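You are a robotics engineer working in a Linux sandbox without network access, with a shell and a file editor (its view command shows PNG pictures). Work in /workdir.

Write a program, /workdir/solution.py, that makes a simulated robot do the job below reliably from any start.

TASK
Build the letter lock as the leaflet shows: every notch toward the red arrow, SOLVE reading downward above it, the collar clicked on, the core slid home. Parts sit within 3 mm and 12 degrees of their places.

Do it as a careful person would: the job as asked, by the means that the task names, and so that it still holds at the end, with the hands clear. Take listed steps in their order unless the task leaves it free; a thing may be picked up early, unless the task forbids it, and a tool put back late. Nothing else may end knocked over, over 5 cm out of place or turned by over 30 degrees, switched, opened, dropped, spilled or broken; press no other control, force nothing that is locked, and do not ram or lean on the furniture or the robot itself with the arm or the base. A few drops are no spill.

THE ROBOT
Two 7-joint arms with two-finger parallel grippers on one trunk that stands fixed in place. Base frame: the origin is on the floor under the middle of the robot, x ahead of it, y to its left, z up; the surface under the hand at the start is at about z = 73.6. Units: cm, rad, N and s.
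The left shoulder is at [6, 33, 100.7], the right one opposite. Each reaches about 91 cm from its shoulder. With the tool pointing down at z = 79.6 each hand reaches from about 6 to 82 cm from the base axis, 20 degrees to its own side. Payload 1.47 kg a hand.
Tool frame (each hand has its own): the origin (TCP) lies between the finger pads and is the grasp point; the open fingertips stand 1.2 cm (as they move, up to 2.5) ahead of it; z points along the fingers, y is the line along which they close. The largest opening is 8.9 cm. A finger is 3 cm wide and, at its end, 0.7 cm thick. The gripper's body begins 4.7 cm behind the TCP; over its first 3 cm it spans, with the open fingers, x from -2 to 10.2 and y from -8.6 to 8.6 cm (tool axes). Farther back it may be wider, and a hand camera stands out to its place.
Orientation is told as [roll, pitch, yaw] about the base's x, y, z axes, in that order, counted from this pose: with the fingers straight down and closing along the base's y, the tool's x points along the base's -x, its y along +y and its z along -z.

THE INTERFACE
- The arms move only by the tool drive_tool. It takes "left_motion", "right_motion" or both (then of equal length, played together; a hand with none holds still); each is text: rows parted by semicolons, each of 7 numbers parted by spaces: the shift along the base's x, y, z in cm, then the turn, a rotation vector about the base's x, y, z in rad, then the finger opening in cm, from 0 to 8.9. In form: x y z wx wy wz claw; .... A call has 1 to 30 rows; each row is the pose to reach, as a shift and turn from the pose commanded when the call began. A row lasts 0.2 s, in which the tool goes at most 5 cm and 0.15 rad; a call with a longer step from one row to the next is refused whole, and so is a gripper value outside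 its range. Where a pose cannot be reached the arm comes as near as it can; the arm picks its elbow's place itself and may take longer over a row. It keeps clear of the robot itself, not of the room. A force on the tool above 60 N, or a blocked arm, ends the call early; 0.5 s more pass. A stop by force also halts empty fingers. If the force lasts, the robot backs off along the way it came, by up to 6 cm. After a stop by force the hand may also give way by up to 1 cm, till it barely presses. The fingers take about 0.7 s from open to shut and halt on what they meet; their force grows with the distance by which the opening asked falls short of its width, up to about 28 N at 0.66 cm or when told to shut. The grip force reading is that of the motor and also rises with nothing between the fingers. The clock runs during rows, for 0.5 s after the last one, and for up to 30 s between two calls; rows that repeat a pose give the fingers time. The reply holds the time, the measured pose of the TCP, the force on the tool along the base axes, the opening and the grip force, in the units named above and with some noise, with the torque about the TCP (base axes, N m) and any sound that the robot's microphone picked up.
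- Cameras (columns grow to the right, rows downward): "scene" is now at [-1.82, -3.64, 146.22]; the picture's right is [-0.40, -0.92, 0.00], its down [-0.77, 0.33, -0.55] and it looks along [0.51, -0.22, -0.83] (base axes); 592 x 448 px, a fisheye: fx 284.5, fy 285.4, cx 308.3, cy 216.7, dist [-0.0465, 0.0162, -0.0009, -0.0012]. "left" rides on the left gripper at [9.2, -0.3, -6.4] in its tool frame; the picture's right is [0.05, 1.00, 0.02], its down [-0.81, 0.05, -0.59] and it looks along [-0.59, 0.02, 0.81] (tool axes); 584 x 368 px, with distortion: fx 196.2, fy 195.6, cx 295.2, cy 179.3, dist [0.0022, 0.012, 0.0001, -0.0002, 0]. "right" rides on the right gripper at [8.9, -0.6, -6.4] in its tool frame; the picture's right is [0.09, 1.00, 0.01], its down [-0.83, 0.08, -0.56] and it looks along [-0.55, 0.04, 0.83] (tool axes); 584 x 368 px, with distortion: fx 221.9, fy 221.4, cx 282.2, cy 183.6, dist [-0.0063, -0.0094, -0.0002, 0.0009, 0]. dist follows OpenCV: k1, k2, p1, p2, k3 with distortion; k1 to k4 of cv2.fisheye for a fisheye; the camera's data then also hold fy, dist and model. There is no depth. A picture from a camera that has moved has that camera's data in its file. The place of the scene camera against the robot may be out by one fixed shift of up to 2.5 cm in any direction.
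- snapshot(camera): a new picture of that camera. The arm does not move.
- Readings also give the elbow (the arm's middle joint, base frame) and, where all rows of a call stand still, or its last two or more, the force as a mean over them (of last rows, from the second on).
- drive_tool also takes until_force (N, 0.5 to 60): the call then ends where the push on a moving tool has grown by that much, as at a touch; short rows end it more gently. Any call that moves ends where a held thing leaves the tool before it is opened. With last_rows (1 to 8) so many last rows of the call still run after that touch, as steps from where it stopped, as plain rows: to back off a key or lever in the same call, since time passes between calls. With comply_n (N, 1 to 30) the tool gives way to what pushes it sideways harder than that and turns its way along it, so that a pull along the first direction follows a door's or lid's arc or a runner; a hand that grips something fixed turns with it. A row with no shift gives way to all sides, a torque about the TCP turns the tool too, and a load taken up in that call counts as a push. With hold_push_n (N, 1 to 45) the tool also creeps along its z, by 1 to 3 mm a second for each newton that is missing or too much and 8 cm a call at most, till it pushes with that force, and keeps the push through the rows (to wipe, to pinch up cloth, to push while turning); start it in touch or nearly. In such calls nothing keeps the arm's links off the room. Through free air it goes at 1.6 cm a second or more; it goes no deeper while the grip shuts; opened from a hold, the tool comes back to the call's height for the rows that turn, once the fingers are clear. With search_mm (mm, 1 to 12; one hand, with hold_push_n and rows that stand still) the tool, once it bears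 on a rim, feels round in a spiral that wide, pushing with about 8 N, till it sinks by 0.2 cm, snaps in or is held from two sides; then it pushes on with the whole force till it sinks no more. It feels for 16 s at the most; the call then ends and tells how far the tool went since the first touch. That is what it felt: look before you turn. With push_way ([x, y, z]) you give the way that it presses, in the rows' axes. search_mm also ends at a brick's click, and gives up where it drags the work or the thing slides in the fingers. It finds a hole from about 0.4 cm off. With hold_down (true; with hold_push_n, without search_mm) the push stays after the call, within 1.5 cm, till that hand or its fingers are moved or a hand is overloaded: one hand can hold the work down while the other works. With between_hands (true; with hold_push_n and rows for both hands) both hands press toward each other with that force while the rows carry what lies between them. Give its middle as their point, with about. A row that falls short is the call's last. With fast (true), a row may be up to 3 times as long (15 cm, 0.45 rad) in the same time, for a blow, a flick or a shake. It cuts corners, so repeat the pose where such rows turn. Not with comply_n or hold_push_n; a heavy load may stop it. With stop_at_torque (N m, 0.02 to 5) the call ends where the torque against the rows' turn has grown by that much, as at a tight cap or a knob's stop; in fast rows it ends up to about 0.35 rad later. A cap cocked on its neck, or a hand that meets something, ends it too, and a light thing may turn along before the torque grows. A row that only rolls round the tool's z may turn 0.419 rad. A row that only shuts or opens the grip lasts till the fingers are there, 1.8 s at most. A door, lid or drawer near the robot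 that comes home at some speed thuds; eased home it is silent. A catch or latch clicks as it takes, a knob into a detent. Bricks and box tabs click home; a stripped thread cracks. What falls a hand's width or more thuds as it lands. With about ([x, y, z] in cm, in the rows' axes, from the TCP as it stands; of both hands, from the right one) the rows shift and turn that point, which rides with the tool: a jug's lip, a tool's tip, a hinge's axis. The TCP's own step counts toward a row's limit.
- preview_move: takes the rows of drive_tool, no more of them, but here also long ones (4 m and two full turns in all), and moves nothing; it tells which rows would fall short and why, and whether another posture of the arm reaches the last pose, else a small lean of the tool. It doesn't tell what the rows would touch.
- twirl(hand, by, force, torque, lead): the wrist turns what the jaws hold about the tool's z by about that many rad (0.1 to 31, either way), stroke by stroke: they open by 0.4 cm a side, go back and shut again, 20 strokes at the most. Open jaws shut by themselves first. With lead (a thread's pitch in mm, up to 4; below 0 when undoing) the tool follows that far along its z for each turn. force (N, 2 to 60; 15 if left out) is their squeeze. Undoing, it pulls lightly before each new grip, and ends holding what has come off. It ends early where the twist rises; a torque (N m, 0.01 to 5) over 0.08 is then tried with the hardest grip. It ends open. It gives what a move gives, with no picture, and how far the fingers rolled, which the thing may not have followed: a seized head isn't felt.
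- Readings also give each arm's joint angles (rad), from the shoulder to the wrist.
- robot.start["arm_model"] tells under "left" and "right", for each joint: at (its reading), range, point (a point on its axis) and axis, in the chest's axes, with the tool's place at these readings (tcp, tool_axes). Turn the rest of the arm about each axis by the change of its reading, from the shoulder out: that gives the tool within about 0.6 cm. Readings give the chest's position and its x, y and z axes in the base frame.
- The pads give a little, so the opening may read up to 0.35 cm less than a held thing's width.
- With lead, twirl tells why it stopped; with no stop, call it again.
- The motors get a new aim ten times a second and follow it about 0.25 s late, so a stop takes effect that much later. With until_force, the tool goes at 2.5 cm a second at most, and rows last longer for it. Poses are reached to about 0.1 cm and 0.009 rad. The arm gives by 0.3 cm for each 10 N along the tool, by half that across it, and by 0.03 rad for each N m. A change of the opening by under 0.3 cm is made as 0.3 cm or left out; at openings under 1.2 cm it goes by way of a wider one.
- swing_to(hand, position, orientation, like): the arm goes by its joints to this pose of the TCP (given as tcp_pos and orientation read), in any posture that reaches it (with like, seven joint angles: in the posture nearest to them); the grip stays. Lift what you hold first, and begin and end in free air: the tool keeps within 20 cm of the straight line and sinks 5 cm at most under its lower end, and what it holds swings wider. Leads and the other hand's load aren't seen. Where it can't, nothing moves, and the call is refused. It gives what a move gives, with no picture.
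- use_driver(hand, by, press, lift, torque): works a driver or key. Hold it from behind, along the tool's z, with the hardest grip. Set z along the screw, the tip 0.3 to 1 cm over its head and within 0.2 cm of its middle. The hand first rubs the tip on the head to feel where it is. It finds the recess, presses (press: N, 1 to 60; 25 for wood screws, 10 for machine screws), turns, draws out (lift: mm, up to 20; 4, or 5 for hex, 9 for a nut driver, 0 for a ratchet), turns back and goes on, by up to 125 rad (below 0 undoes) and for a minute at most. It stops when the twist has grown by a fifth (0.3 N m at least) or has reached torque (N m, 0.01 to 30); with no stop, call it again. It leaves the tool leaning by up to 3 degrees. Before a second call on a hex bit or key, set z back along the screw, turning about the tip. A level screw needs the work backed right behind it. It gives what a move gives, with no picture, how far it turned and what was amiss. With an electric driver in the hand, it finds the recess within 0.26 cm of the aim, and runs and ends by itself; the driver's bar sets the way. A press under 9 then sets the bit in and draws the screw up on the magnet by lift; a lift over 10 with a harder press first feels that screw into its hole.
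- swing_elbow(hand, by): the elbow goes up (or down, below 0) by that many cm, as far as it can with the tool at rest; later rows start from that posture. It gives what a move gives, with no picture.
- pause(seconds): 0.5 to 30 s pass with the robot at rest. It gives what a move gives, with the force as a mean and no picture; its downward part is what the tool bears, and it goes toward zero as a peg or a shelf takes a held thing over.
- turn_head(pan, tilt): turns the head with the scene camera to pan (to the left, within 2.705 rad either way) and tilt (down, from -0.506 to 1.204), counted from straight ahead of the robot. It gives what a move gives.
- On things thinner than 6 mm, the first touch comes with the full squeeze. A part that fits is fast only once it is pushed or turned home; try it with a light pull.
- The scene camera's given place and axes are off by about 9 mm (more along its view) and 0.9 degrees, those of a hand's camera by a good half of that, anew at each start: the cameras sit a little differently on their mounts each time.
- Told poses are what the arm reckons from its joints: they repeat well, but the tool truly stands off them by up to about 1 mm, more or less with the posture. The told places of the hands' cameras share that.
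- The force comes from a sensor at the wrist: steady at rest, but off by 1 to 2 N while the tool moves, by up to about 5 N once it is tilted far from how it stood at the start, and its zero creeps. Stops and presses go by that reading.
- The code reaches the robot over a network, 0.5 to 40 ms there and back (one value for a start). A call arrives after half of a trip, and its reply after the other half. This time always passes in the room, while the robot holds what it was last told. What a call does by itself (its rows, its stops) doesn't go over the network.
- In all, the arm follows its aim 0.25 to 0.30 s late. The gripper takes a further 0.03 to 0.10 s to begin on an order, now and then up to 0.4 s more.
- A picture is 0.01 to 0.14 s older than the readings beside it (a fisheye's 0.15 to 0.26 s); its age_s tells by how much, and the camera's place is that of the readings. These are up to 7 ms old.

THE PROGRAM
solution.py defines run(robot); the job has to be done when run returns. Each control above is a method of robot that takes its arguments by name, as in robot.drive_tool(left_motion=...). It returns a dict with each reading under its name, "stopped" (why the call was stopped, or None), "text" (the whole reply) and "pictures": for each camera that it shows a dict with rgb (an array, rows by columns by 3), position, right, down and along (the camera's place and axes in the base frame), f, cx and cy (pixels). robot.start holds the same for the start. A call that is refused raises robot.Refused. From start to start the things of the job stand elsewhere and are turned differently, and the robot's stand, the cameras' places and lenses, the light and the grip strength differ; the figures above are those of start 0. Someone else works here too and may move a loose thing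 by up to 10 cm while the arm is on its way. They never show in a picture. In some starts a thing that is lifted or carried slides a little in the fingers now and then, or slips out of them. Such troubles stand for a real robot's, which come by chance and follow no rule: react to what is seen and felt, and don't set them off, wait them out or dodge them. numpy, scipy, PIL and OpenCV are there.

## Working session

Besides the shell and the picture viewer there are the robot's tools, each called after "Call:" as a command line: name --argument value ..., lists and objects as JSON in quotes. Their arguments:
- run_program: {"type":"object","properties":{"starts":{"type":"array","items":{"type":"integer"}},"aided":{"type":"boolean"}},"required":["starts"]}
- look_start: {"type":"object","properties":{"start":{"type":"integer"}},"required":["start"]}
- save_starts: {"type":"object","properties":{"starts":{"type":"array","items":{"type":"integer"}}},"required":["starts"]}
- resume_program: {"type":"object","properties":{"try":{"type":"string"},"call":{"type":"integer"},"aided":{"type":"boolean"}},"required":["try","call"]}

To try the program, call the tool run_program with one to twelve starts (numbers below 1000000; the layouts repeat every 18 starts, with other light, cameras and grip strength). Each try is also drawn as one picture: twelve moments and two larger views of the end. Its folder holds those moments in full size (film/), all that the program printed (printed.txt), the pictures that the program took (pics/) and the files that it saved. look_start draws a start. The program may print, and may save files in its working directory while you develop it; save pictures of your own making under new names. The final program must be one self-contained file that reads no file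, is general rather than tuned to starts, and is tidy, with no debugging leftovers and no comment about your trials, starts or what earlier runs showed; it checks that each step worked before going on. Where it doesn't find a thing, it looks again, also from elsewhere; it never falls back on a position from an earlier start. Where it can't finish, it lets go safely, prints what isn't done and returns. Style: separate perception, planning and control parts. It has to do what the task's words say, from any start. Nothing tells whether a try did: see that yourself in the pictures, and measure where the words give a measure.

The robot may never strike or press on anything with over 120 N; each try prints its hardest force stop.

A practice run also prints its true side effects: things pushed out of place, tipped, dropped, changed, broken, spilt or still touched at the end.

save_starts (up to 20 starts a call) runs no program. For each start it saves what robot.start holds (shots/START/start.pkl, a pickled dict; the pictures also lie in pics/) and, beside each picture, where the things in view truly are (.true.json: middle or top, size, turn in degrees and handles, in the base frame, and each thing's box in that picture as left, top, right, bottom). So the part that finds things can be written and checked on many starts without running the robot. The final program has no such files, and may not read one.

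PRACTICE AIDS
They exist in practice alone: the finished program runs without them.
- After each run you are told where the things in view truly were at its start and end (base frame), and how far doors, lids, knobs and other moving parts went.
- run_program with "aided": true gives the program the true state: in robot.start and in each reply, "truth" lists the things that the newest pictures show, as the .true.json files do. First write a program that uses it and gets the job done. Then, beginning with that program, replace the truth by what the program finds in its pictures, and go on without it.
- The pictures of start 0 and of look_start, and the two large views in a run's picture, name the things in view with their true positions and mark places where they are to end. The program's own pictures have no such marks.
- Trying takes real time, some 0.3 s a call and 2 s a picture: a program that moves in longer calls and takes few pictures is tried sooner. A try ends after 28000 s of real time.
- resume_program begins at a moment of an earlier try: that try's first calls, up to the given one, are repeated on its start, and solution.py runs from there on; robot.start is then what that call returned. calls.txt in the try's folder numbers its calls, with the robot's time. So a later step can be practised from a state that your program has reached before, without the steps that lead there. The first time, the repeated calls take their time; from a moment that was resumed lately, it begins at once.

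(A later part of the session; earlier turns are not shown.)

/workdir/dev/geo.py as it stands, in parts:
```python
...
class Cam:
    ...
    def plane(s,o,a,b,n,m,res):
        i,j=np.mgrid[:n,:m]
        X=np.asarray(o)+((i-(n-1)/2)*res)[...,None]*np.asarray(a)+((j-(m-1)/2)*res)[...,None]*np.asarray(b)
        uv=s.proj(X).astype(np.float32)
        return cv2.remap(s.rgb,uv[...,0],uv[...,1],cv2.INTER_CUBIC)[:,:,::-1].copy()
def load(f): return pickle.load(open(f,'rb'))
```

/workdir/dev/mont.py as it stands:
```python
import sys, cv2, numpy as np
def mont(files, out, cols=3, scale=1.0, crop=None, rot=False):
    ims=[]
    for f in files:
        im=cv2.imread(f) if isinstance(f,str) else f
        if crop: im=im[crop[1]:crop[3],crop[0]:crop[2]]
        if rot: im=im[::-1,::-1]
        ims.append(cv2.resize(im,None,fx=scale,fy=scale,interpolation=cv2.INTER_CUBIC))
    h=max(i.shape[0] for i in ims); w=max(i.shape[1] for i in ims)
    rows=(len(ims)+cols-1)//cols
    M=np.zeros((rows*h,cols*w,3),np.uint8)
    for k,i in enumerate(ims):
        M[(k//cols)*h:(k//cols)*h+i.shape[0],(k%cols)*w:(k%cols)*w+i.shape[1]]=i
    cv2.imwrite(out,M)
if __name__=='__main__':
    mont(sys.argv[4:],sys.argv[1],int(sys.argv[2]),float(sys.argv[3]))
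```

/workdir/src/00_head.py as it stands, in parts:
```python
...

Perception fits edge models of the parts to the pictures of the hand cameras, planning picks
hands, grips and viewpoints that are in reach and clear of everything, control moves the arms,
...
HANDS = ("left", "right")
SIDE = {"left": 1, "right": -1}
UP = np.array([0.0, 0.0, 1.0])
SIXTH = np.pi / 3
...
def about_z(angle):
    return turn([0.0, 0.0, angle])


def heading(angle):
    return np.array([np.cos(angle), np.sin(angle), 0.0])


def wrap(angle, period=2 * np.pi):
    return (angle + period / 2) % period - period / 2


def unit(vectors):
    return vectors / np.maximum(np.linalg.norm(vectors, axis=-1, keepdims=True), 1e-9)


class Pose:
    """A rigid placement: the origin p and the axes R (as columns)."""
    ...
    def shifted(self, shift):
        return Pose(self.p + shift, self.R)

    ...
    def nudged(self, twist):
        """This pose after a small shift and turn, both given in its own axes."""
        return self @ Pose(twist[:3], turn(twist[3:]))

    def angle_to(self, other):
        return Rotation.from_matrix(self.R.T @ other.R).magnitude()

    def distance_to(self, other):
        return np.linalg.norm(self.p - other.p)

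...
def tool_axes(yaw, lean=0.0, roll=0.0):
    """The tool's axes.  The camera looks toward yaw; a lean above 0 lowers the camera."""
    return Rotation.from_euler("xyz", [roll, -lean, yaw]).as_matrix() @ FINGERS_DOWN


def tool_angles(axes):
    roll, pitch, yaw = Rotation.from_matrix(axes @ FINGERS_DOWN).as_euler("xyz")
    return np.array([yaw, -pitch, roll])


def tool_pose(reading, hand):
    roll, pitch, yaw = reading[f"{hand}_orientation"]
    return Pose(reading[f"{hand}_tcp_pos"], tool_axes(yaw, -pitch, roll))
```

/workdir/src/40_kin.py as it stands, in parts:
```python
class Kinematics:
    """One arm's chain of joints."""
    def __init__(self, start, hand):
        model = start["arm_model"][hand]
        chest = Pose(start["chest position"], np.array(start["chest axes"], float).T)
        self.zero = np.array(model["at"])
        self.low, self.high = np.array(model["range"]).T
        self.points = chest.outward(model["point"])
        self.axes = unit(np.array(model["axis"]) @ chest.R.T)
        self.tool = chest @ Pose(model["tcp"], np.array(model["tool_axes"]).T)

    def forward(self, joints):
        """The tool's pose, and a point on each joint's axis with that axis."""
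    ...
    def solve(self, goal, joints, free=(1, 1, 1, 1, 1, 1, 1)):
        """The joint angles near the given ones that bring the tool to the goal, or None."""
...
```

```bash
cd /workdir && cat > src/10_shapes.py <<'E'
# ======================================================================================
# Shapes.  Each stands on its origin, with x toward its notch or mark; one factor, found
# from the pictures, scales the whole kit.
# ======================================================================================

class Prism:
    """An outline (counterclockwise) with holes (clockwise), drawn out along z."""

    CELL = 0.025

    def __init__(self, outlines, bottom, top, spacing=0.2):
        self.outlines, self.bottom, self.top, self.spacing = outlines, bottom, top, spacing
        corners = np.vstack(outlines)
        self.low, self.high = np.r_[corners.min(0), bottom], np.r_[corners.max(0), top]
        self.cell = max(self.CELL, np.ptp(corners, axis=0).max() / 400)
        self.solid = np.zeros((np.ptp(corners, axis=0) / self.cell + 2).astype(int)[::-1], np.uint8)
        cv2.fillPoly(self.solid, [np.rint((o - self.low[:2]) / self.cell).astype(np.int32)
                                  for o in outlines], 1)

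    def edges(self):
        """Rows of point, tangent (as long as its piece of edge), both face normals, roundness."""
        def spots(length):
            count = max(1, round(length / self.spacing))
            return [((i + 0.5) / count, 1 / count) for i in range(count)]

        rows, height = [], self.top - self.bottom
        for outline in self.outlines:
            corners = np.c_[outline, np.full(len(outline), self.bottom)]
            sides = np.roll(corners, -1, 0) - corners
            normals = unit(np.cross(sides, UP))
            for corner, side, normal, before in zip(corners, sides, normals, np.roll(normals, 1, 0)):
                for at, share in spots(np.linalg.norm(side)):
                    rows.append([*(corner + at * side + height * UP), *(share * side), *normal, *UP, 0])
                    if height:
                        rows.append([*(corner + at * side), *(share * side), *normal, *-UP, 0])
                for at, share in spots(height) if height else ():
                    rows.append([*(corner + at * height * UP), *(share * height * UP),
                                 *normal, *before, normal @ before > 0.95])
        return rows

    def hides(self, points, eye):
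        """Which of the points cannot be seen from the eye because of this prism."""
        rays = unit(eye - points) + 1e-9
        ends = np.stack([(self.low - points) / rays, (self.high - points) / rays])
        enter = np.maximum(ends.min(0).max(1), 0.12)
        leave = np.minimum(ends.max(0).min(1), np.linalg.norm(eye - points, axis=1))
        hidden = enter < leave
        if hidden.any():
            along = np.linspace(enter[hidden], leave[hidden], 24)[..., None]
            cells = np.rint((points[hidden] + along * rays[hidden] - self.low) / self.cell).astype(int)
            hidden[hidden] = self.solid[cells[..., 1], cells[..., 0]].any(0)
        return hidden


class Shape:
    """A rigid thing made of prisms, with points sampled along its edges."""

    def __init__(self, name, prisms, sides=0):
        self.name, self.prisms, self.sides = name, prisms, sides
        self.height = max(prism.top for prism in prisms)
        self.radius = max(np.linalg.norm(np.vstack(p.outlines), axis=1).max() for p in prisms)
        tables = [np.array(prism.edges(), float) for prism in prisms]
        table = np.vstack(tables)
        self.points, self.tangents = table[:, 0:3], table[:, 3:6]
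        self.faces, self.round = table[:, 6:12].reshape(-1, 2, 3), table[:, 12] > 0
        self.owner = np.repeat(np.arange(len(prisms)), [len(t) for t in tables])

    def visible(self, eye):
        """The indices of the edge points that show from the eye (given in the shape's frame)."""
        facing = (np.einsum("nfk,nk->nf", self.faces, eye - self.points) > 0).sum(1)
        shown = np.flatnonzero(np.where(self.round, facing == 1, facing > 0))
        for i, prism in enumerate(self.prisms):
            grazing = self.round[shown] & (self.owner[shown] == i)
            lift = np.where(grazing, 0.05, 0.02)[:, None] * unit(self.faces[shown].sum(1))
            shown = shown[~prism.hides(self.points[shown] + lift, eye)]
        return shown


def arc(radius, first, last):
    angles = np.radians(np.linspace(first, last, int(abs(last - first) / 7.5) + 2))
    return radius * np.c_[np.cos(angles), np.sin(angles)]


def circle(radius):
    return arc(radius, 0, 360)[:-1]


def hexagon(across):
    angles = SIXTH * (np.arange(6) + 0.5)
    return across / np.sqrt(3) * np.c_[np.cos(angles), np.sin(angles)]


def rectangle(x0, x1, y0, y1):
    return np.array([[x0, y0], [x1, y0], [x1, y1], [x0, y1]], float)


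def arrow(tip, foot, half_width, level):
    return Prism([np.array([[tip, 0], [foot, half_width], [foot, -half_width]])], level, level)


E
cat > dev/shapes_par.py <<'E'
PAR=dict(
 stand=dict(bx=6.,by=6.5,bh=1.8,fr=2.75,fh=2.7,ro=1.5,ri=1.25,top=14.75,a0=15.,a1=24.,at=3.2,af=5.6,aw=1.15),
 spacer=dict(r=2.7,t=0.8,h=1.55,nr=1.95,na=15.,kr=1.3,ka=17.),
 collar=dict(r=2.7,t=1.2,h=1.55,nr=1.95,na=15.,kr=1.3,ka=17.,at=2.6,af=2.05,aw=0.3),
 tumbler=dict(a=4.6,t=1.2,h=1.55,nr=1.95,na=15.),
 ring=dict(a=5.7,t=1.17,i=4.7),
 core=dict(r=1.2,l=12.3,hr=1.65,top=14.3,pr=1.8,pw=0.2,p0=0.2,ph=0.4,pp=2.0,at=1.2,af=-0.6,aw=0.7))
def bore(h,nr,na,kr=None,ka=None):
    p=[arc(nr,-na,na)]+([arc(h,na,360-na)] if kr is None else [arc(h,na,180-ka),arc(kr,180-ka,180+ka),arc(h,180+ka,360-na)])
    return np.vstack(p)[::-1]
def make(name,**o):
    from types import SimpleNamespace as NS
    p=NS(**{**PAR[name],**o})
    if name=='stand':
        half=np.vstack([arc(p.ro,p.a0,180-p.a1),arc(p.ri,180-p.a1,p.a0)])
        return Shape(name,[Prism([rectangle(-p.bx,p.bx,-p.by,p.by)],0,p.bh,0.4),Prism([circle(p.fr)],p.bh,p.fh),Prism([half,half[::-1]*[1,-1]],p.fh,p.top,0.3),arrow(p.at,p.af,p.aw,p.bh)])
    if name=='spacer': return Shape(name,[Prism([circle(p.r),bore(p.h,p.nr,p.na,p.kr,p.ka)],0,p.t)])
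    if name=='collar': return Shape(name,[Prism([circle(p.r),bore(p.h,p.nr,p.na,p.kr,p.ka)],0,p.t),arrow(p.at,p.af,p.aw,p.t)])
    if name=='tumbler': return Shape(name,[Prism([hexagon(p.a),bore(p.h,p.nr,p.na)],0,p.t)],6)
    if name=='ring': return Shape(name,[Prism([hexagon(p.a),hexagon(p.i)[::-1]],0,p.t)],6)
    if name=='core': return Shape(name,[Prism([circle(p.r)],0,p.l,0.3),Prism([circle(p.hr)],p.l,p.top),arrow(p.at,p.af,p.aw,p.top)]+[Prism([rectangle(p.r-0.1,p.pr,-p.pw,p.pw)],p.p0+i*p.pp,p.p0+p.ph+i*p.pp) for i in range(5)])
E
cat > src/20_pic.py <<'E'
@dataclass(eq=False)
class Body:
    """A shape at a place."""

    shape: Shape
    pose: Pose
    scale: float

    @property
    def height(self):
        return self.shape.height * self.scale

    @property
    def top(self):
        return self.pose.outward(self.height * UP)

    def at(self, pose):
        return replace(self, pose=pose)

    def outward(self, points):
        return self.pose.outward(np.asarray(points) * self.scale)

    def inward(self, points):
        return self.pose.inward(points) / self.scale

    def hides(self, points, eye):
        points, eye = self.inward(points), self.inward(eye)
        return np.any([prism.hides(points, eye) for prism in self.shape.prisms], axis=0)


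def finger_reach(gap):
    """How far the fingertips stand ahead of the TCP at this opening."""
    return np.interp(gap, [0, 2, 3, 4, 5, 6, 7, 8, 8.9],
                     [2.45, 2.5, 2.48, 2.39, 2.25, 2.07, 1.84, 1.54, 1.22])


# ======================================================================================
# Perception: pictures and model fitting
# ======================================================================================

def sample(image, pixels):
    """The image's values at these (column, row) places; zero outside it."""
    flat = np.asarray(pixels, np.float32).reshape(-1, 2)
    padded = np.pad(flat, ((0, 1024 - len(flat) % 1024), (0, 0))).reshape(-1, 1024, 2)
    values = cv2.remap(image, padded, None, cv2.INTER_LINEAR).reshape(-1, image.shape[2])
    return values[:len(flat)].reshape(*np.shape(pixels)[:-1], image.shape[2])


def edge_maps(image, blur, grain):
    """Edge direction (as a doubled angle) and strength: raw, and relative to nearby edges."""
    smooth = cv2.GaussianBlur(image, (0, 0), blur)
    dx, dy = (cv2.Scharr(smooth, cv2.CV_32F, *d, scale=1 / 32) for d in ((1, 0), (0, 1)))
    total = np.ones((1, 3), np.float32)
    xx, yy, xy = (cv2.transform(v, total) for v in (dx * dx, dy * dy, dx * dy))
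    raw = np.dstack([xx - yy, 2 * xy])
    nearby = cv2.dilate(xx + yy, np.ones((2 * round(1.5 * blur) + 1,) * 2, np.uint8))
    floor = grain * (1 + cv2.transform(smooth, total) / 250)
    return raw, raw / (nearby + floor ** 2)[..., None]


def doubled(normals):
    x, y = normals[..., 0], normals[..., 1]
    return np.stack([x * x - y * y, 2 * x * y], -1)


class Picture:
    """One picture with its camera.  mounts holds each camera's correction to its told place."""

    def __init__(self, reading, camera, mounts):
        data = reading["pictures"][camera]
        self.camera, self.mounts = camera, mounts
        self.rgb = np.asarray(data["rgb"], np.float32)
        left, _, right = np.linalg.svd(np.c_[data["right"], data["down"], data["along"]])
        self.told = Pose(data["position"], left @ right)
        self.focal = np.array([data["f"], data.get("fy", data["f"])])
        self.centre = np.array([data["cx"], data["cy"]])
        self.lens = np.asarray(data.get("dist", np.zeros(5)), float)
        self.fisheye = data.get("model") == "fisheye"
        self.hands = [(tool_pose(reading, hand), reading[f"{hand}_finger_gap"]) for hand in HANDS]
        self._edges = None

    @property
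    def pose(self):
        return self.told @ self.mounts[self.camera]

    def project(self, points, pose=None):
        local = (pose or self.pose).inward(points)
        xy = local[..., :2] / np.maximum(local[..., 2:], 1e-3)
        r2, k = (xy ** 2).sum(-1, keepdims=True) + 1e-12, self.lens
        if self.fisheye:
            a2 = np.arctan(np.sqrt(r2)) ** 2
            xy = xy * np.sqrt(a2 / r2) * (1 + a2 * (k[0] + a2 * (k[1] + a2 * (k[2] + a2 * k[3]))))
        else:
            r2, skew = np.minimum(r2, 6.0), k[[3, 2]]
            slant = np.clip(xy @ skew, -0.01, 0.01)[..., None]
            xy = xy * (1 + r2 * (k[0] + r2 * (k[1] + r2 * k[4])) + 2 * slant) + r2 * skew
        return xy * self.focal + self.centre

    def shows(self, points):
        """Which points lie in the frame and are not behind a gripper."""
        pixels = self.project(points)
        shown = np.all((pixels > 3) & (pixels < np.array(self.rgb.shape[1::-1]) - 4), -1)
        for tool, gap in self.hands:
            eye, tip = tool.inward(self.pose.p), finger_reach(gap)
            rays = tool.inward(points) - eye + 1e-9
            blocks = [([-2.2, -8.6, -16.0], [2.2, 8.6, -4.5])]
            for side in (1, -1):
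                blocks += [([-1.6, side * (gap / 2 + 0.02), -4.5], [1.6, side * (gap / 2 + 0.8), tip + 0.05]),
                           ([-1.6, side * (gap / 2 + 0.8), -4.5], [1.6, side * (gap / 2 + 2.4), tip - 4])]
            for block in blocks:
                first, second = (np.array(block) - eye)[:, None] / rays.reshape(-1, 3)
                enter, leave = np.minimum(first, second).max(1), np.maximum(first, second).min(1)
                shown &= ~((enter < leave) & (leave > 0) & (enter < 1)).reshape(shown.shape)
        return shown

    def colours(self, points):
        return sample(self.rgb, self.project(points))

    def edges_across(self, pixels, normals, raw=False):
        """How well an edge with the given normal shows at each place (about 1 at the most)."""
        if self._edges is None:
            fine = cv2.resize(self.rgb, None, fx=2, fy=2, interpolation=cv2.INTER_LANCZOS4)
            self._edges = edge_maps(fine, 1.2, 1.3)
        return (sample(self._edges[0 if raw else 1], 2 * pixels + 0.5) * doubled(normals)).sum(-1)


class Outline:
    """The edges of a body that one picture should show, and how they move with the body."""

    def __init__(self, body, picture, around=()):
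        eye, shape = picture.pose.p, body.shape
        shown = shape.visible(body.inward(eye))
        shown = shown[picture.shows(body.outward(shape.points[shown]))]
        for other in around:
            shown = shown[~other.hides(body.outward(shape.points[shown]), eye)]
        self.picture, self.model = picture, shape.points[shown]
        points = body.outward(self.model)
        self.pixels = picture.project(points)
        along = picture.project(body.outward(self.model + 0.1 * shape.tangents[shown])) - self.pixels
        self.normals = unit(along[:, ::-1] * [1, -1])
        self.weights = np.minimum(10 * np.linalg.norm(along, axis=1), 3.0) / 3
        self.rates = self.rates_for(body, picture.pose)[0]

    def rates_for(self, body, camera):
        """Pixels moved across each edge per unit twist (and growth) of body, and of camera."""
        points = body.outward(self.model)
        pixels = self.picture.project(points + 0.01 * np.eye(4, 3, -1)[:, None], camera)
        pull = (100 * (pixels[1:] - pixels[0]) * self.normals).sum(-1).T
        arm, along = body.pose.inward(points), pull @ body.pose.R
        of_body = np.c_[along, np.cross(arm, along), (arm * along).sum(1)]
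        arm, along = camera.inward(points), pull @ camera.R
        return of_body, -np.c_[along, np.cross(arm, along)], pixels[0]

    def profiles(self, offsets, raw=False):
        places = self.pixels[:, None] + offsets[:, None] * self.normals[:, None]
        return self.picture.edges_across(places, self.normals[:, None], raw)

    def evidence(self):
        return self.picture.edges_across(self.pixels, self.normals)

    def match(self, reach):
        """How far across each model edge the picture's edge lies, and how sure that is."""
        offsets = np.arange(-2 * reach - 1, 2 * reach + 1.01, 0.5)
        strength, clear = self.profiles(offsets, raw=True), self.profiles(offsets)
        before, here, after = strength[:, :-2], strength[:, 1:-1], strength[:, 2:]
        merit = ((here > before) & (here >= after)) * np.maximum(clear[:, 1:-1], 0)
        rows = np.arange(len(merit))
        best = np.argmax(merit * np.exp(-0.5 * (offsets[1:-1] / reach) ** 2), axis=1)
        before, here, after = before[rows, best], here[rows, best], after[rows, best]
        fine = np.clip((after - before) / np.maximum(2 * here - before - after, 1e-6), -1, 1) / 4
        return offsets[best + 1] + fine, self.weights * merit[rows, best]


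def support(body, pictures, around=()):
    """The share of the body's visible edges that the pictures bear out."""
    outlines = [Outline(body, picture, around) for picture in pictures]
    return sum(o.evidence() @ o.weights for o in outlines) / (sum(o.weights.sum() for o in outlines) + 2)


def changed(body, step):
    return Body(body.shape, body.pose.nudged(step[:6]), body.scale * (1 + step[6]))


def play(across, up=0.0, tilt=0.0, spin=0.0, growth=0.0):
    """How far a fit may move a body, in the body's own axes."""
    return np.array([across, across, up, tilt, tilt, spin, growth])


def search(body, pictures, freedom, around=()):
    """Moves the body, within its freedom, to where most of its edges are borne out."""
    chance = np.random.default_rng(0)
    offsets = np.arange(-14, 14.01, 0.5)
    for spread in (0.6, 0.25):
        outlines = [Outline(body, picture, around) for picture in pictures]
        rates = np.vstack([o.rates for o in outlines]) * freedom
        if len(rates) < 10:
            break
        table = np.vstack([np.maximum(o.profiles(offsets), -0.2) * o.weights[:, None] for o in outlines])
        some = chance.permutation(len(rates))[:300]
        rates, table = rates[some], table[some].astype(np.float32)
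        best, cloud = np.zeros(7), spread ** 2 * np.eye(7)
        for blur in (3.0, 2.0, 1.0, 0.5):
            soft = np.pad(cv2.GaussianBlur(table, (13, 1), blur), ((0, 0), (1, 1)))
            steps = np.vstack([np.zeros(7), best, chance.multivariate_normal(best, cloud, 500)])
            cells = np.clip(np.rint(2 * steps @ rates.T) + soft.shape[1] // 2, 0, soft.shape[1] - 1)
            merit = soft[np.arange(len(rates)), cells.astype(int)].sum(1)
            order = np.argsort(-merit * np.exp(-0.02 * (steps ** 2).sum(1)))
            best, cloud = steps[order[0]], np.cov(steps[order[:25]].T) + 1e-4 * np.eye(7)
        body = changed(body, best * freedom)
    return body


def refine(body, pictures, freedom, around=()):
    """Settles the body on the nearest edges, to a fraction of a pixel."""
    moved = np.zeros(7)
    for reach in (1.5, 1.0, 0.7):
        outlines = [Outline(body, picture, around) for picture in pictures]
        rates = np.vstack([o.rates for o in outlines]) * freedom
        gaps, sure = np.hstack([o.match(reach) for o in outlines])
        step = np.zeros(7)
        for _ in range(4):
            weighted = rates.T * sure / (1 + ((gaps - rates @ step) / (0.7 * reach)) ** 2) ** 2
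            step = np.linalg.solve(weighted @ rates + np.eye(7), weighted @ gaps - moved)
        moved += step
        body = changed(body, step * freedom)
    return body


def fit(body, pictures, freedom, around=()):
    return refine(search(body, pictures, freedom, around), pictures, freedom, around)


E
cat > dev/board_test.py <<'E'
def plane_grid(plane, length, width, cell):
    """Points of the plane's x (rows) and y (columns), centred on its origin."""
    x, y = (cell * np.arange(-round(size / cell / 2), round(size / cell / 2) + 1) for size in (length, width))
    return plane.outward(np.stack(np.meshgrid(x, y, [0.0], indexing="ij"), -1)[:, :, 0])
def rough_board(picture):
    best=None
    for yaw in np.radians(np.arange(-40,41,2)):
        grid=plane_grid(Pose([52,0,75.4],about_z(yaw)),110,190,1.0)
        c=picture.colours(grid)+12
        green=np.clip(np.log(c[...,1]/c[...,0]),-0.4,0.4)
        inner=cv2.boxFilter(green,-1,(83,33),normalize=False); outer=cv2.boxFilter(green,-1,(93,43),normalize=False)
        m=inner/(83*33)-(outer-inner)/(93*43-83*33)
        i=np.unravel_index(m.argmax(),m.shape)
        if best is None or m[i]>best[0]: best=(m[i],Pose(grid[i],about_z(yaw)))
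    return best
E
python3 - <<'E'
exec(''.join(open(f).read() for f in ['src/00_head.py','src/10_shapes.py','src/20_pic.py','dev/shapes_par.py','dev/board_test.py']))
import pickle,time
for s in range(20):
    d=pickle.load(open(f'shots/{s}/start.pkl','rb'))
    t=time.time();m,p=rough_board(Picture(d,'scene',{'scene':Pose()})); print(s,round(m,2),p.p.round(),np.degrees(p.yaw).round(),round(time.time()-t,2),end=' | ')
E
```

```text
0 0.45 [ 50. -15.  75.] -12.0 0.06 | 1 0.32 [47.  3. 75.] 0.0 0.06 | 2 0.46 [55.  1. 75.] -10.0 0.06 | 3 0.42 [43.  0. 75.] 0.0 0.06 | 4 0.33 [44. -0. 75.] -4.0 0.06 | 5 0.38 [ 56. -15.  75.] 14.0 0.06 | 6 0.27 [51.  8. 75.] 2.0 0.06 | 7 0.4 [ 52. -10.  75.] 14.0 0.07 | 8 0.32 [62. -8. 75.] 14.0 0.06 | 9 0.46 [50. -3. 75.] -8.0 0.06 | 10 0.27 [53.  5. 75.] 6.0 0.06 | 11 0.32 [48. 11. 75.] 12.0 0.06 | 12 0.29 [ 48. -18.  75.] -10.0 0.06 | 13 0.36 [51. 10. 75.] 8.0 0.06 | 14 0.43 [57. -5. 75.] -12.0 0.06 | 15 0.39 [ 52. -10.  75.] 14.0 0.06 | 16 0.42 [48.  4. 75.] -8.0 0.06 | 17 0.36 [56. -4. 75.] -2.0 0.06 | 18 0.29 [ 49. -18.  75.] -12.0 0.06 | 19 0.45 [49.  9. 75.] 0.0 0.06 | 
```

```bash
cd /workdir && cat > src/45_room.py <<'E'
@dataclass
class Block:
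    """An obstacle: a box whose upright edges may be rounded off."""

    pose: Pose
    half: tuple
    rounding: float = 0.0

    def distance(self, points):
        beyond = np.abs(self.pose.inward(points)) - self.half
        aside = (np.linalg.norm(np.maximum(beyond[:, :2], 0), axis=1)
                 + np.minimum(beyond[:, :2].max(1), 0) - self.rounding)
        above = beyond[:, 2]
        return np.hypot(np.maximum(aside, 0), np.maximum(above, 0)) + np.minimum(np.maximum(aside, above), 0)


def column(pose, radius, height):
    return Block(pose @ Pose(height / 2 * UP), (0, 0, height / 2), radius)


def clearance(balls, blocks):
    return min(((block.distance(balls[:, :3]) - balls[:, 3]).min() for block in blocks), default=np.inf)


def hand_balls(tool, gap, load=None):
    """The hand with its camera, wrist and load (placed in the tool's frame), as x, y, z, radius."""
    tip, half = finger_reach(gap), gap / 2
    balls = [(9.7, 0, -7.4, 2.2), (6, 0, -10, 1.2), (0, 0, -6.9, 2.2), (0, 0, -13.5, 4.2),
             (0, 0, -19, 4.8), (0, 0, -24.7, 5.0)]
    for side in (1, -1):
        balls += [(x, side * (half + 0.35), tip - back, 0.36)
                  for x in (-1.25, -0.6, 0, 0.6, 1.25) for back in (0.3, 1.2, 2.4)]
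        balls += [(0, side * (half + 1.0), tip - 4.8, 1.5), (0, side * (half + 2.3), -5.0, 1.6),
                  (0, side * (half + 2.7), -7.5, 1.6), (0, side * 3, -6.9, 2.2), (0, side * 2, -10, 3.2)]
    if load:
        radius = load.shape.radius
        balls += [(*load.outward((radius - 0.5) * heading(i * SIXTH) + z * UP), 0.5)
                  for i in range(6) for z in np.arange(0.5, load.shape.height, 2.0)]
    balls = np.array(balls)
    return np.c_[tool.outward(balls[:, :3]), balls[:, 3]]


def stroke(start, goal, whole_turns=0, step=3.0):
    """Tool poses along the straight way to the goal, close enough together for one row each."""
    first = tool_angles(start.R)
    change = wrap(tool_angles(goal.R) - first) + [2 * np.pi * whole_turns, 0, 0]
    count = int(max(start.distance_to(goal) / step, np.abs(change).sum() / 0.14)) + 1
    return [Pose(start.p + share * (goal.p - start.p), tool_axes(*(first + share * change)))
            for share in np.arange(1, count + 1) / count]


E
cat >> src/40_kin.py <<'E'
E
python3 - <<'E'
s=open('/workdir/src/40_kin.py').read().rstrip('\n')+'''

    def within_limits(self, joints, spare):
        return joints is not None and np.all((joints > self.low + spare) & (joints < self.high - spare))

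    def wrist_turn(self, tool):
        """How far the tool is turned from the middle of its range (camera facing the shoulder)."""
        x, y, _ = self.points[0] - tool.outward([0, 0, -24.7])
        return wrap(tool_angles(tool.R)[0] - np.arctan2(y, x))

    def posture(self, tool, spare=0.15):
        """The joint angles for this tool pose with the elbow straight up, or None."""
        x, y, _ = tool.outward([0, 0, -24.7]) - self.points[0]
        sense = np.sign(self.axes[0, 2])
        guess = [sense * np.arctan2(y, x), 0, 0, 1.9, 0, 1.1, -sense * self.wrist_turn(tool)]
        joints = self.solve(tool, guess, free=(1, 1, 0.3, 1, 1, 1, 1))
        return joints if self.within_limits(joints, spare) else None

    def track(self, path, joints):
        """The joint angles along the path, or None if the arm cannot follow it."""
        postures = []
        for tool in path:
            joints = self.solve(tool, joints)
            if not self.within_limits(joints, 0.03):
                return None
            postures.append(joints)
        return postures

    def forearm_balls(self, joints):
        points = self.forward(joints)[1]
        return np.c_[np.linspace(points[3], points[5], 8), np.full(8, 6.0)]


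'''
open('/workdir/src/40_kin.py','w').write(s)
E
cat > dev/collect.py <<'E'
import pickle,time
class Arm:
    def __init__(s,rig,hand): s.rig=rig; s.hand=hand; s.kin=Kinematics(rig.robot.start,hand); s.opening=8.9
    @property
    def pose(s): return tool_pose(s.rig.reading,s.hand)
    @property
    def joints(s): return np.array(s.rig.reading[s.hand+'_joint angles'])
    def follow(s,path,**kw):
        for i in range(0,len(path),20):
            st=s.pose
            rows=[[*(p.p-st.p),*Rotation.from_matrix(p.R@st.R.T).as_rotvec(),s.opening] for p in path[i:i+20]]
            s.rig.reading=s.rig.robot.drive_tool(**{s.hand+'_motion':';'.join(' '.join(f'{v:.4f}' for v in r) for r in rows)},**kw)
            if s.rig.reading['stopped']: print(s.rig.reading['stopped']); break
    def go(s,goal):
        for t in (0,1,-1):
            p=stroke(s.pose,goal,t); q=s.kin.track(p,s.joints)
            if q:
                s.follow(p); print(s.hand,goal.p.round(),'err',(s.pose.p-goal.p).round(2),round(s.pose.angle_to(goal),3),'q',s.joints.round(2),'dq',(s.joints-q[-1]).round(2)); return True
        print('no way',s.hand,goal.p); return False
    def swing(s,goal):
        y,l,r=tool_angles(goal.R); q=s.kin.posture(goal)
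        s.rig.reading=s.rig.robot.swing_to(hand=s.hand,position=list(map(float,goal.p)),orientation=[float(r),float(-l),float(y)],like=list(map(float,q)))
        print('swing',s.hand,s.joints.round(2),q.round(2),s.rig.reading['time_s'])
class Rig:
    def __init__(s,robot):
        s.robot=robot; s.reading=robot.start; s.mounts={c:Pose() for c in HANDS+('scene',)}; s.arms={h:Arm(s,h) for h in HANDS}; s.log=[]
    def snap(s,c):
        r=s.robot.snapshot(camera=c); s.reading={**s.reading,**r}; s.log.append(s.reading); return Picture(s.reading,c,s.mounts)
def run(robot):
    t0=time.time()
    rig=Rig(robot)
    home={h:Pose([33,33*SIDE[h],106],tool_axes(-SIDE[h]*1.2)) for h in HANDS}
    for h in HANDS: rig.arms[h].swing(home[h])
    r=robot.turn_head(pan=0.0,tilt=0.95); 
    m,board=rough_board(rig.snap('scene'))
    for h in HANDS:
        a=rig.arms[h]; sd=SIDE[h]
        for v,yaw,lean in ((40,-1.57,-.35),(22,-1.57,-.35),(20,-1.57,.35),(6,-1.57,-.2),(4,1.57,-.35),(28,1.57,-.35)):
            for back in (0,4,8,12,16):
                R=tool_axes(board.yaw+sd*yaw,lean); p=board.outward([-back,sd*v,0])-R@[8.9,0,-6.2]; p[2]=96
                if a.kin.posture(Pose(p,R)) is not None and a.go(Pose(p,R)):
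                    rig.snap(h); break
        if h=='right':
            g=a.pose.shifted([0.3,0.2,0.1])
            for i in range(5):
                a.follow([g]); print('corr',(a.pose.p-g.p).round(2),round(a.pose.angle_to(g),4))
        a.go(home[h])
    pickle.dump(rig.log,open('log.pkl','wb')); print(time.time()-t0)
E
cat src/00_head.py src/10_shapes.py src/20_pic.py dev/board_test.py src/40_kin.py src/45_room.py dev/collect.py > solution.py
```

```text
(no output)
```

Call:
run_program --starts '[8]' --aided true

```text
start 8: the program ran to its end; ended at 64 s after 39 calls; force stops 0; side effects: none; picture: runs/007_start8/film.png
truly, at the start (base frame, cm): lock stand middle [63.0, -9.5, 81.9], turned 56.0 degrees; spacer ring middle [52.6, 12.9, 75.0], turned -172.0 degrees; brass tumbler middle [72.0, 19.5, 74.9], turned -93.0 degrees; letter ring middle [80.1, -34.5, 75.2], turned -80.0 degrees; spacer ring middle [47.0, 24.9, 75.0], turned 65.0 degrees; brass tumbler middle [39.9, 12.2, 75.2], turned -4.0 degrees; letter ring middle [71.9, -45.7, 75.2], turned -14.0 degrees; spacer ring middle [64.4, 3.8, 75.0], turned 47.0 degrees; brass tumbler middle [73.3, 0.4, 75.2], turned 75.0 degrees; letter ring middle [58.2, -25.9, 75.2], turned 115.0 degrees; spacer ring middle [56.6, 21.9, 75.0], turned -45.0 degrees; brass tumbler middle [55.4, 28.8, 75.2], turned 4.0 degrees; letter ring middle [67.5, -36.1, 75.2], turned -6.0 degrees; spacer ring middle [52.4, -20.0, 75.0], turned -100.0 degrees; brass tumbler middle [41.1, 28.0, 74.7], turned 105.0 degrees; letter ring middle [79.8, -22.4, 75.2], turned -148.0 degrees
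truly, at the end (base frame, cm): lock stand middle [63.0, -9.5, 81.9], turned 56.0 degrees; spacer ring middle [52.6, 12.9, 75.0], turned -172.0 degrees; brass tumbler middle [72.0, 19.5, 74.9], turned -93.0 degrees; letter ring middle [80.1, -34.5, 75.2], turned -80.0 degrees; spacer ring middle [47.0, 24.9, 75.0], turned 65.0 degrees; brass tumbler middle [39.9, 12.2, 75.2], turned -4.0 degrees; letter ring middle [71.9, -45.7, 75.2], turned -14.0 degrees; spacer ring middle [64.4, 3.8, 75.0], turned 47.0 degrees; brass tumbler middle [73.3, 0.4, 75.2], turned 75.0 degrees; letter ring middle [58.2, -25.9, 75.2], turned 115.0 degrees; spacer ring middle [56.6, 21.9, 75.0], turned -45.0 degrees; brass tumbler middle [55.4, 28.8, 75.2], turned 4.0 degrees; letter ring middle [67.5, -36.1, 75.2], turned -6.0 degrees; spacer ring middle [52.4, -20.0, 75.0], turned -100.0 degrees; brass tumbler middle [41.1, 28.0, 74.7], turned 105.0 degrees; letter ring middle [79.8, -22.4, 75.2], turned -148.0 degrees
swing left [-0.04 -0.72  0.02  2.39  0.02  1.48  1.92] [ 0.   -0.72 -0.    2.39 -0.    1.48  1.94] 5.8
swing right [-0.05 -0.72  0.04  2.39  0.02  1.48  1.91] [ 0.   -0.72  0.    2.39 -0.    1.48  1.94] 11.5
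left [52. 25. 96.] err [-0.01  0.13  0.13] 0.003 q [ 0.02  0.15  0.32  1.88 -0.35  1.34  2.28] dq [-0. -0.  0. -0.  0.  0. -0.]
left [56.  7. 96.] err [-0.    0.04  0.  ] 0.006 q [ 0.33  0.6   0.36  1.25 -0.41  1.62  2.53] dq [ 0.02 -0.   -0.03 -0.    0.01  0.   -0.01]
left [58.  1. 96.] err [-0.05 -0.23 -0.05] 0.008 q [0.01 0.35 0.53 1.76 0.11 0.83 2.25] dq [ 0.02 -0.01 -0.02  0.01  0.01 -0.01 -0.01]
left [ 53. -12.  96.] err [0.08 0.03 0.14] 0.006 q [ 0.73  1.07  0.31  0.41 -0.37  1.86  2.66] dq [ 0.03  0.05 -0.04 -0.1   0.02  0.04 -0.02]
left [58.  2. 96.] err [-0.01  0.06  0.  ] 0.007 q [-0.38  0.48  0.99  1.78 -0.18  0.85 -0.72] dq [ 0.07 -0.07 -0.11  0.01  0.12 -0.02 -0.08]
left [52. 25. 96.] err [-0.   -0.02  0.03] 0.005 q [-1.16 -0.17  1.15  2.17  0.58  1.03 -1.64] dq [ 0.07  0.03 -0.06  0.   -0.04 -0.02  0.03]
left [ 33.  33. 106.] err [-0.01  0.02 -0.03] 0.006 q [-1.46 -1.28  0.69  2.31  0.72  1.93  1.01] dq [ 0.01  0.01 -0.    0.01 -0.   -0.01  0.01]
right [ 68. -41.  96.] err [-0.04 -0.05 -0.07] 0.011 q [-0.02  0.48  0.01  1.46 -0.38  1.14  1.47] dq [ 0.02  0.   -0.02 -0.01  0.01  0.01  0.  ]
right [ 64. -24.  96.] err [0.06 0.04 0.12] 0.007 q [ 0.23  0.41  0.08  1.55 -0.41  1.23  1.77] dq [ 0.01 -0.   -0.02  0.    0.   -0.01 -0.  ]
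right [ 63. -17.  96.] err [-0.05  0.07 -0.1 ] 0.003 q [-0.04  0.43  0.23  1.54  0.27  1.22  1.4 ] dq [ 0.01 -0.   -0.01  0.01  0.   -0.01 -0.  ]
right [60. -7. 96.] err [-0.01  0.11  0.  ] 0.005 q [ 0.41  0.5   0.16  1.39 -0.28  1.33  1.96] dq [ 0.01 -0.   -0.01  0.    0.   -0.    0.  ]
right [ 63. -18.  96.] err [ 0.01 -0.06  0.04] 0.004 q [-0.38  0.51  0.65  1.53  0.06  1.22 -1.63] dq [-0.03  0.01  0.04 -0.   -0.02  0.    0.01]
right [ 69. -41.  96.] err [-0.02  0.12 -0.02] 0.003 q [-0.51  0.82  0.52  0.96 -0.04  1.56 -1.93] dq [ 0.01 -0.   -0.01  0.    0.01 -0.   -0.  ]
corr [-0.01 -0.1  -0.01] 0.0041
corr [ 0.01 -0.03 -0.01] 0.0068
corr [0.03 0.02 0.03] 0.0039
corr [0.02 0.02 0.02] 0.0039
corr [0.03 0.04 0.01] 0.0073
right [ 33. -33. 106.] err [-0.04  0.01  0.01] 0.004 q [-0.89 -0.92  0.55  2.36  0.43  1.62  1.42] dq [-0.02 -0.01  0.01  0.    0.01  0.01 -0.02]
49.3109655380249
```

```bash
cd /workdir && cat > dev/env.py <<'E'
import glob,pickle,time,json,sys,os
sys.path.insert(0,'/workdir/dev')
from mont import mont
for f in sorted(glob.glob('/workdir/src/*.py')): exec(compile(open(f).read(),f,'exec'))
np.set_printoptions(precision=3,suppress=True,linewidth=170)
def load(f): return pickle.load(open(f,'rb'))
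def truth(s):
    T={}
    for c in ['scene','left','right']:
        for t in json.load(open(f'/workdir/shots/{s%18}/pics/000_{c}.true.json'))['things']: T[(t['name'],tuple(t['centre']))]=t
    N={'lock stand':'stand','spacer ring':'spacer','brass tumbler':'tumbler','letter ring':'ring'}
    return [{**t,'name':N[t['name']]} for t in T.values()]
def draw(pic,bodies,zoom=2,crop=None,around=(),size=None):
    im=pic.rgb[:,:,::-1].astype(np.uint8); o=np.zeros(2)
    if crop is not None:
        px=pic.project(crop.outward(crop.shape.points)); c=(px.max(0)+px.min(0))/2; r=np.ptp(px,axis=0).max()*0.62
        zoom=size/(2*r); o=c-r
        im=cv2.warpAffine(im,np.array([[zoom,0,-o[0]*zoom],[0,zoom,-o[1]*zoom]]),(size,size),flags=cv2.INTER_CUBIC)
    else: im=cv2.warpAffine(im,np.array([[zoom,0,0],[0,zoom,0.]]),(int(im.shape[1]*zoom),int(im.shape[0]*zoom)),flags=cv2.INTER_CUBIC)
    for b in bodies:
        ol=Outline(b,pic,[a for a in list(around)+list(bodies) if a is not b])
        for p,e in zip((ol.pixels-o)*zoom,ol.evidence()):
            x,y=int(round(p[0])),int(round(p[1]))
            if 0<=x<im.shape[1]-1 and 0<=y<im.shape[0]-1: im[y:y+(2 if zoom>3 else 1),x:x+(2 if zoom>3 else 1)]=(255,255,0) if e>0.3 else (255,0,255)
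    return np.ascontiguousarray(im if pic.camera=='scene' else im[::-1,::-1])
E
python3 - <<'E'
exec(open('dev/env.py').read()); exec(open('dev/shapes_par.py').read())
S={n:make(n) for n in PAR}
R='runs/004_start0/x_'
M={'right':Pose().nudged(np.array([0.165,0.1185,-0.016,-0.0016,-0.0042,0.0022])),'left':Pose()}
def P(n,h):
    d=load(R+n+'.pkl'); return Picture({**d['reading'],'pictures':{h:d}},h,M)
ims=[]
for n,h,k,p,y in [('post0','right','stand',[43.2,-21.5,75],80),('post2','right','stand',[43.2,-21.5,75],80),('post3','right','stand',[43.2,-21.5,75],80),('ring2','right','ring',[37,-37.5,75],167),
  ('sp0','left','spacer',[54.7,-1.6,75],174),('tu0','left','tumbler',[54,12.4,75],162),('tu0','left','spacer',[45.8,13.5,75],126),('tu1','left','tumbler',[42.8,22,75],-101),('leaf0','right','collar',[56.5,-16,75],100),('leaf0','right','core',[60.2,-24.5,75],60),('post4','right','core',[60.2,-24.5,75],60),('post2','right','collar',[56.5,-16,75],100)]:
    pic=P(n,h); b=Body(S[k],Pose(p,about_z(np.radians(y-(90 if k in('spacer','tumbler') else 0)))),0.968)
    t=time.time(); f=fit(b,[pic],play(.6,0.3,0,0.2)); print(n,k,f.pose.p,round(np.degrees(f.pose.yaw),1),round(support(b,[pic]),2),round(support(f,[pic]),2),round(time.time()-t,2))
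    ims.append(draw(pic,[f],crop=f,size=400))
mont(ims,'pics/a.png',4)
E
```

```text
Traceback (most recent call last):
  File "<stdin>", line 10, in <module>
  File "<stdin>", line 6, in P
  File "/workdir/src/20_pic.py", line 79, in __init__
    self.hands = [(tool_pose(reading, hand), reading[f"{hand}_finger_gap"]) for hand in HANDS]
                   ~~~~~~~~~^^^^^^^^^^^^^^^
  File "/workdir/src/00_head.py", line 111, in tool_pose
    roll, pitch, yaw = reading[f"{hand}_orientation"]
                       ~~~~~~~^^^^^^^^^^^^^^^^^^^^^^^
KeyError: 'left_orientation'
```

View /workdir/pics/a.png

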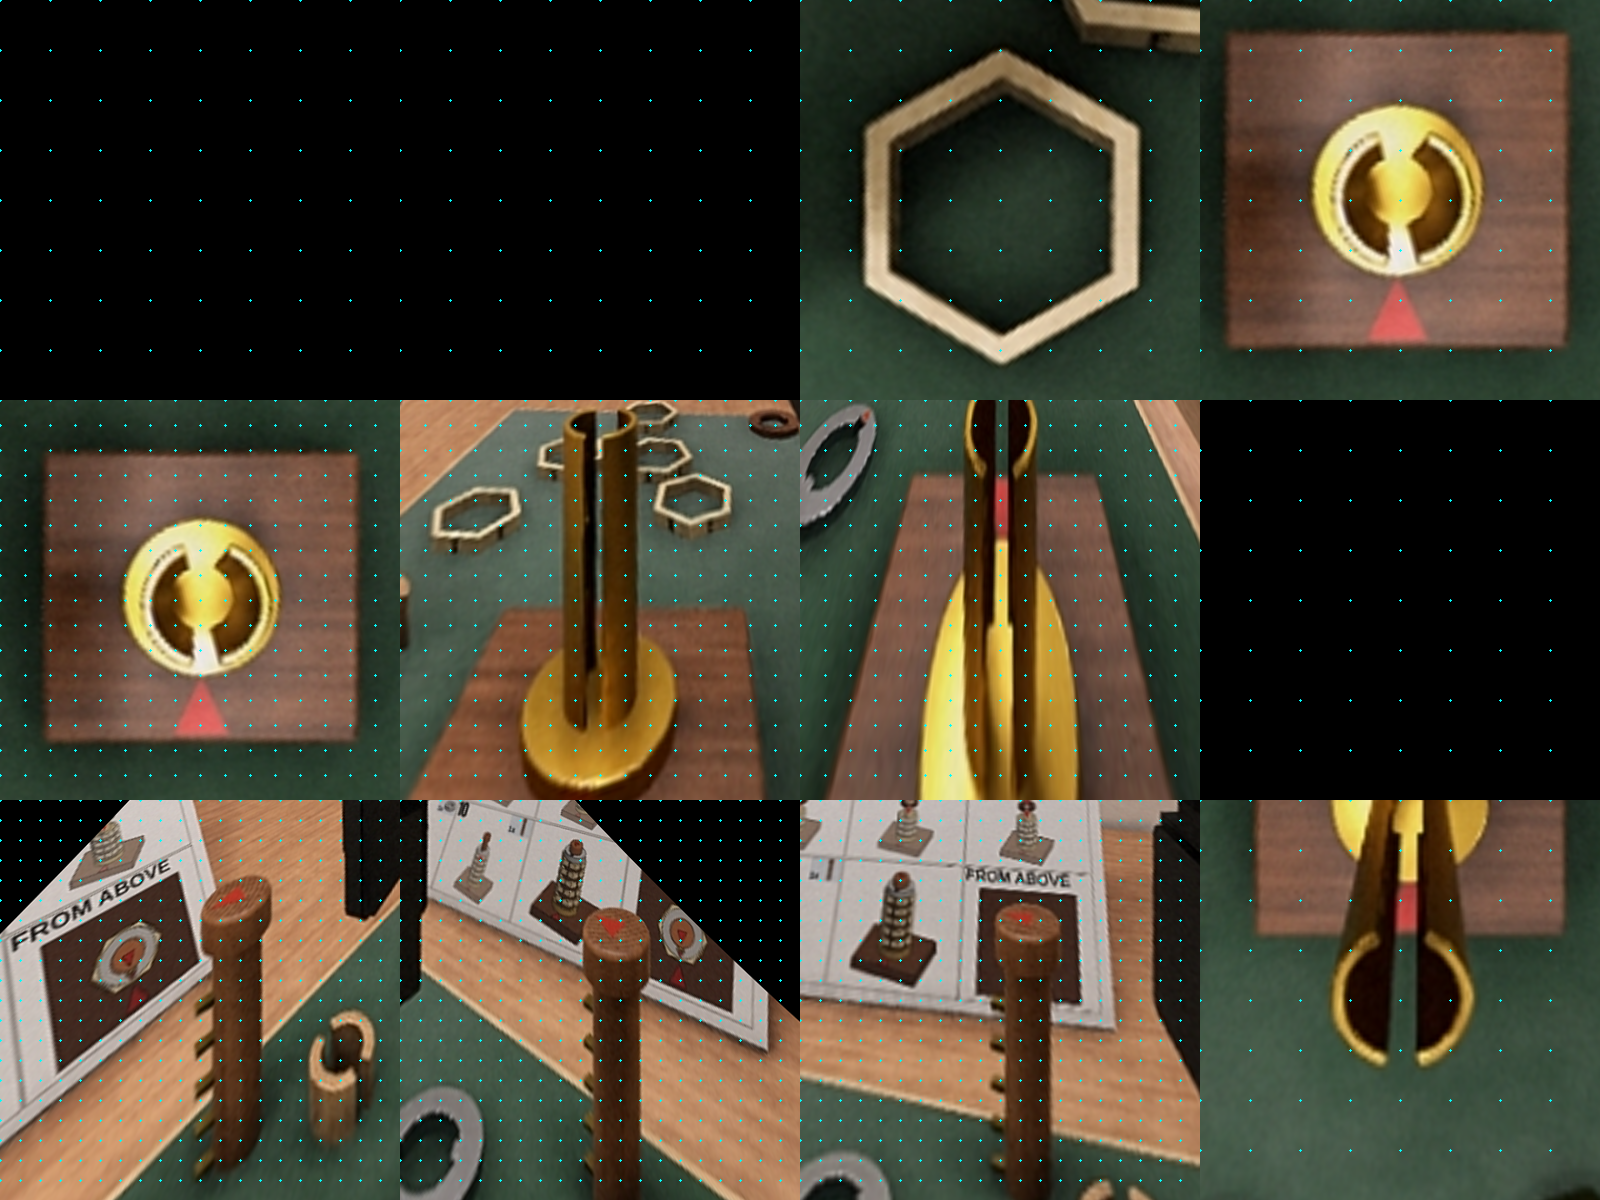

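```bash
cd /workdir
python3 - <<'E'
s=open('dev/collect.py').read()
open('dev/collect0.py','w').write(s[:s.index('def run')])
E
cat > dev/collect2.py <<'E'
def run(robot):
    rig=Rig(robot)
    home={h:Pose([33,33*SIDE[h],106],tool_axes(-SIDE[h]*1.2)) for h in HANDS}
    for h in HANDS: rig.arms[h].swing(home[h])
    a=rig.arms['right']
    blocks=[column(Pose([60.2,-24.5,75]),2,14.5),column(Pose([43.2,-21.5,75]),1.5,14.5),column(Pose([43.2,-21.5,75]),9,2.5),column(Pose([55,-29,75]),2,3),Block(Pose([50,0,70]),(100,100,6)),Block(Pose([90,-15,80],about_z(-.2)),(15,22,20))]
    import io,contextlib
    def views(name,target,dist,leans,n):
        k=0
        for lean,el in leans:
            ok=[]
            for yaw in np.radians(np.arange(0,360,15)):
                R=tool_axes(yaw,lean); eye=np.array(target)-dist*np.cos(el)*heading(yaw)+dist*np.sin(el)*UP
                T=Pose(eye-R@[8.9,0,-6.2],R); H=Pose([*T.p[:2],max(T.p[2],97)],R)
                q=a.kin.posture(H)
                if q is None or not a.kin.track(stroke(H,T),q): continue
                if min(clearance(hand_balls(t,8.9),blocks) for t in stroke(H,T))>1.0: ok.append((T,H))
            for i in sorted(set(np.linspace(0,len(ok),n,endpoint=False).astype(int))) if ok else []:
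                T,H=ok[i]
                try:
                    with contextlib.redirect_stdout(io.StringIO()): a.swing(H)
                except robot.Refused as e: print(e); continue
                a.follow(stroke(H,T)); p=a.pose; rig.reading=robot.pause(seconds=0.5); 
                if k==0: print('settle',(a.pose.p-p.p).round(2),round(p.angle_to(a.pose),4))
                rig.snap('right'); rig.log[-1]={**rig.log[-1],'name':name}; a.follow(stroke(T,H)); k+=1
        print(name,k)
    views('stand',[43.2,-21.5,89.3],13,[(0,0.85),(0.3,0.6)],3)
    views('core',[60.2,-24.5,89],13,[(0,0.85)],3)
    views('core',[60.2,-24.5,82],17,[(0.5,0.35)],4)
    views('collar',[56.5,-16,76],13,[(0,0.9),(-0.3,1.3)],2)
    views('spacer',[54.7,-1.6,75.8],13,[(0,0.9),(-0.4,1.3),(0.4,0.6)],2)
    views('tumbler',[39.5,-.2,76],13,[(0,0.9),(-0.4,1.3),(0.4,0.6)],2)
    views('ring',[46.7,-46.1,76],12,[(0,1.0),(0.5,0.55)],4)
    a.swing(home['right'])
    g=home['right']
    def show(t): print(t,(a.pose.p-g.p).round(2),Rotation.from_matrix(a.pose.R@g.R.T).as_rotvec().round(3))
    show('swing')
    for rows in ['0 0 0 0 0 0 8.9']*2+['0.01 0 0 0 0 0 8.9','-0.01 0 0 0 0 0 8.9']*2+['0.05 0 0 0 0 0 8.9']*4+['0 0 -0.3 0 0 0 8.9']*3+['0 0 -2 0 0 0 8.9','0 0 2 0 0 0 8.9']*2+['0 0 0 0 0 0 6']:
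        rig.reading=robot.drive_tool(right_motion=rows); show(rows)
    for i in range(2): rig.reading=robot.pause(seconds=2); show('pause')
    pickle.dump(rig.log,open('log.pkl','wb'))
E
cat src/00_head.py src/10_shapes.py src/20_pic.py dev/board_test.py src/40_kin.py src/45_room.py dev/collect0.py dev/collect2.py > solution.py
```

```text
(no output)
```

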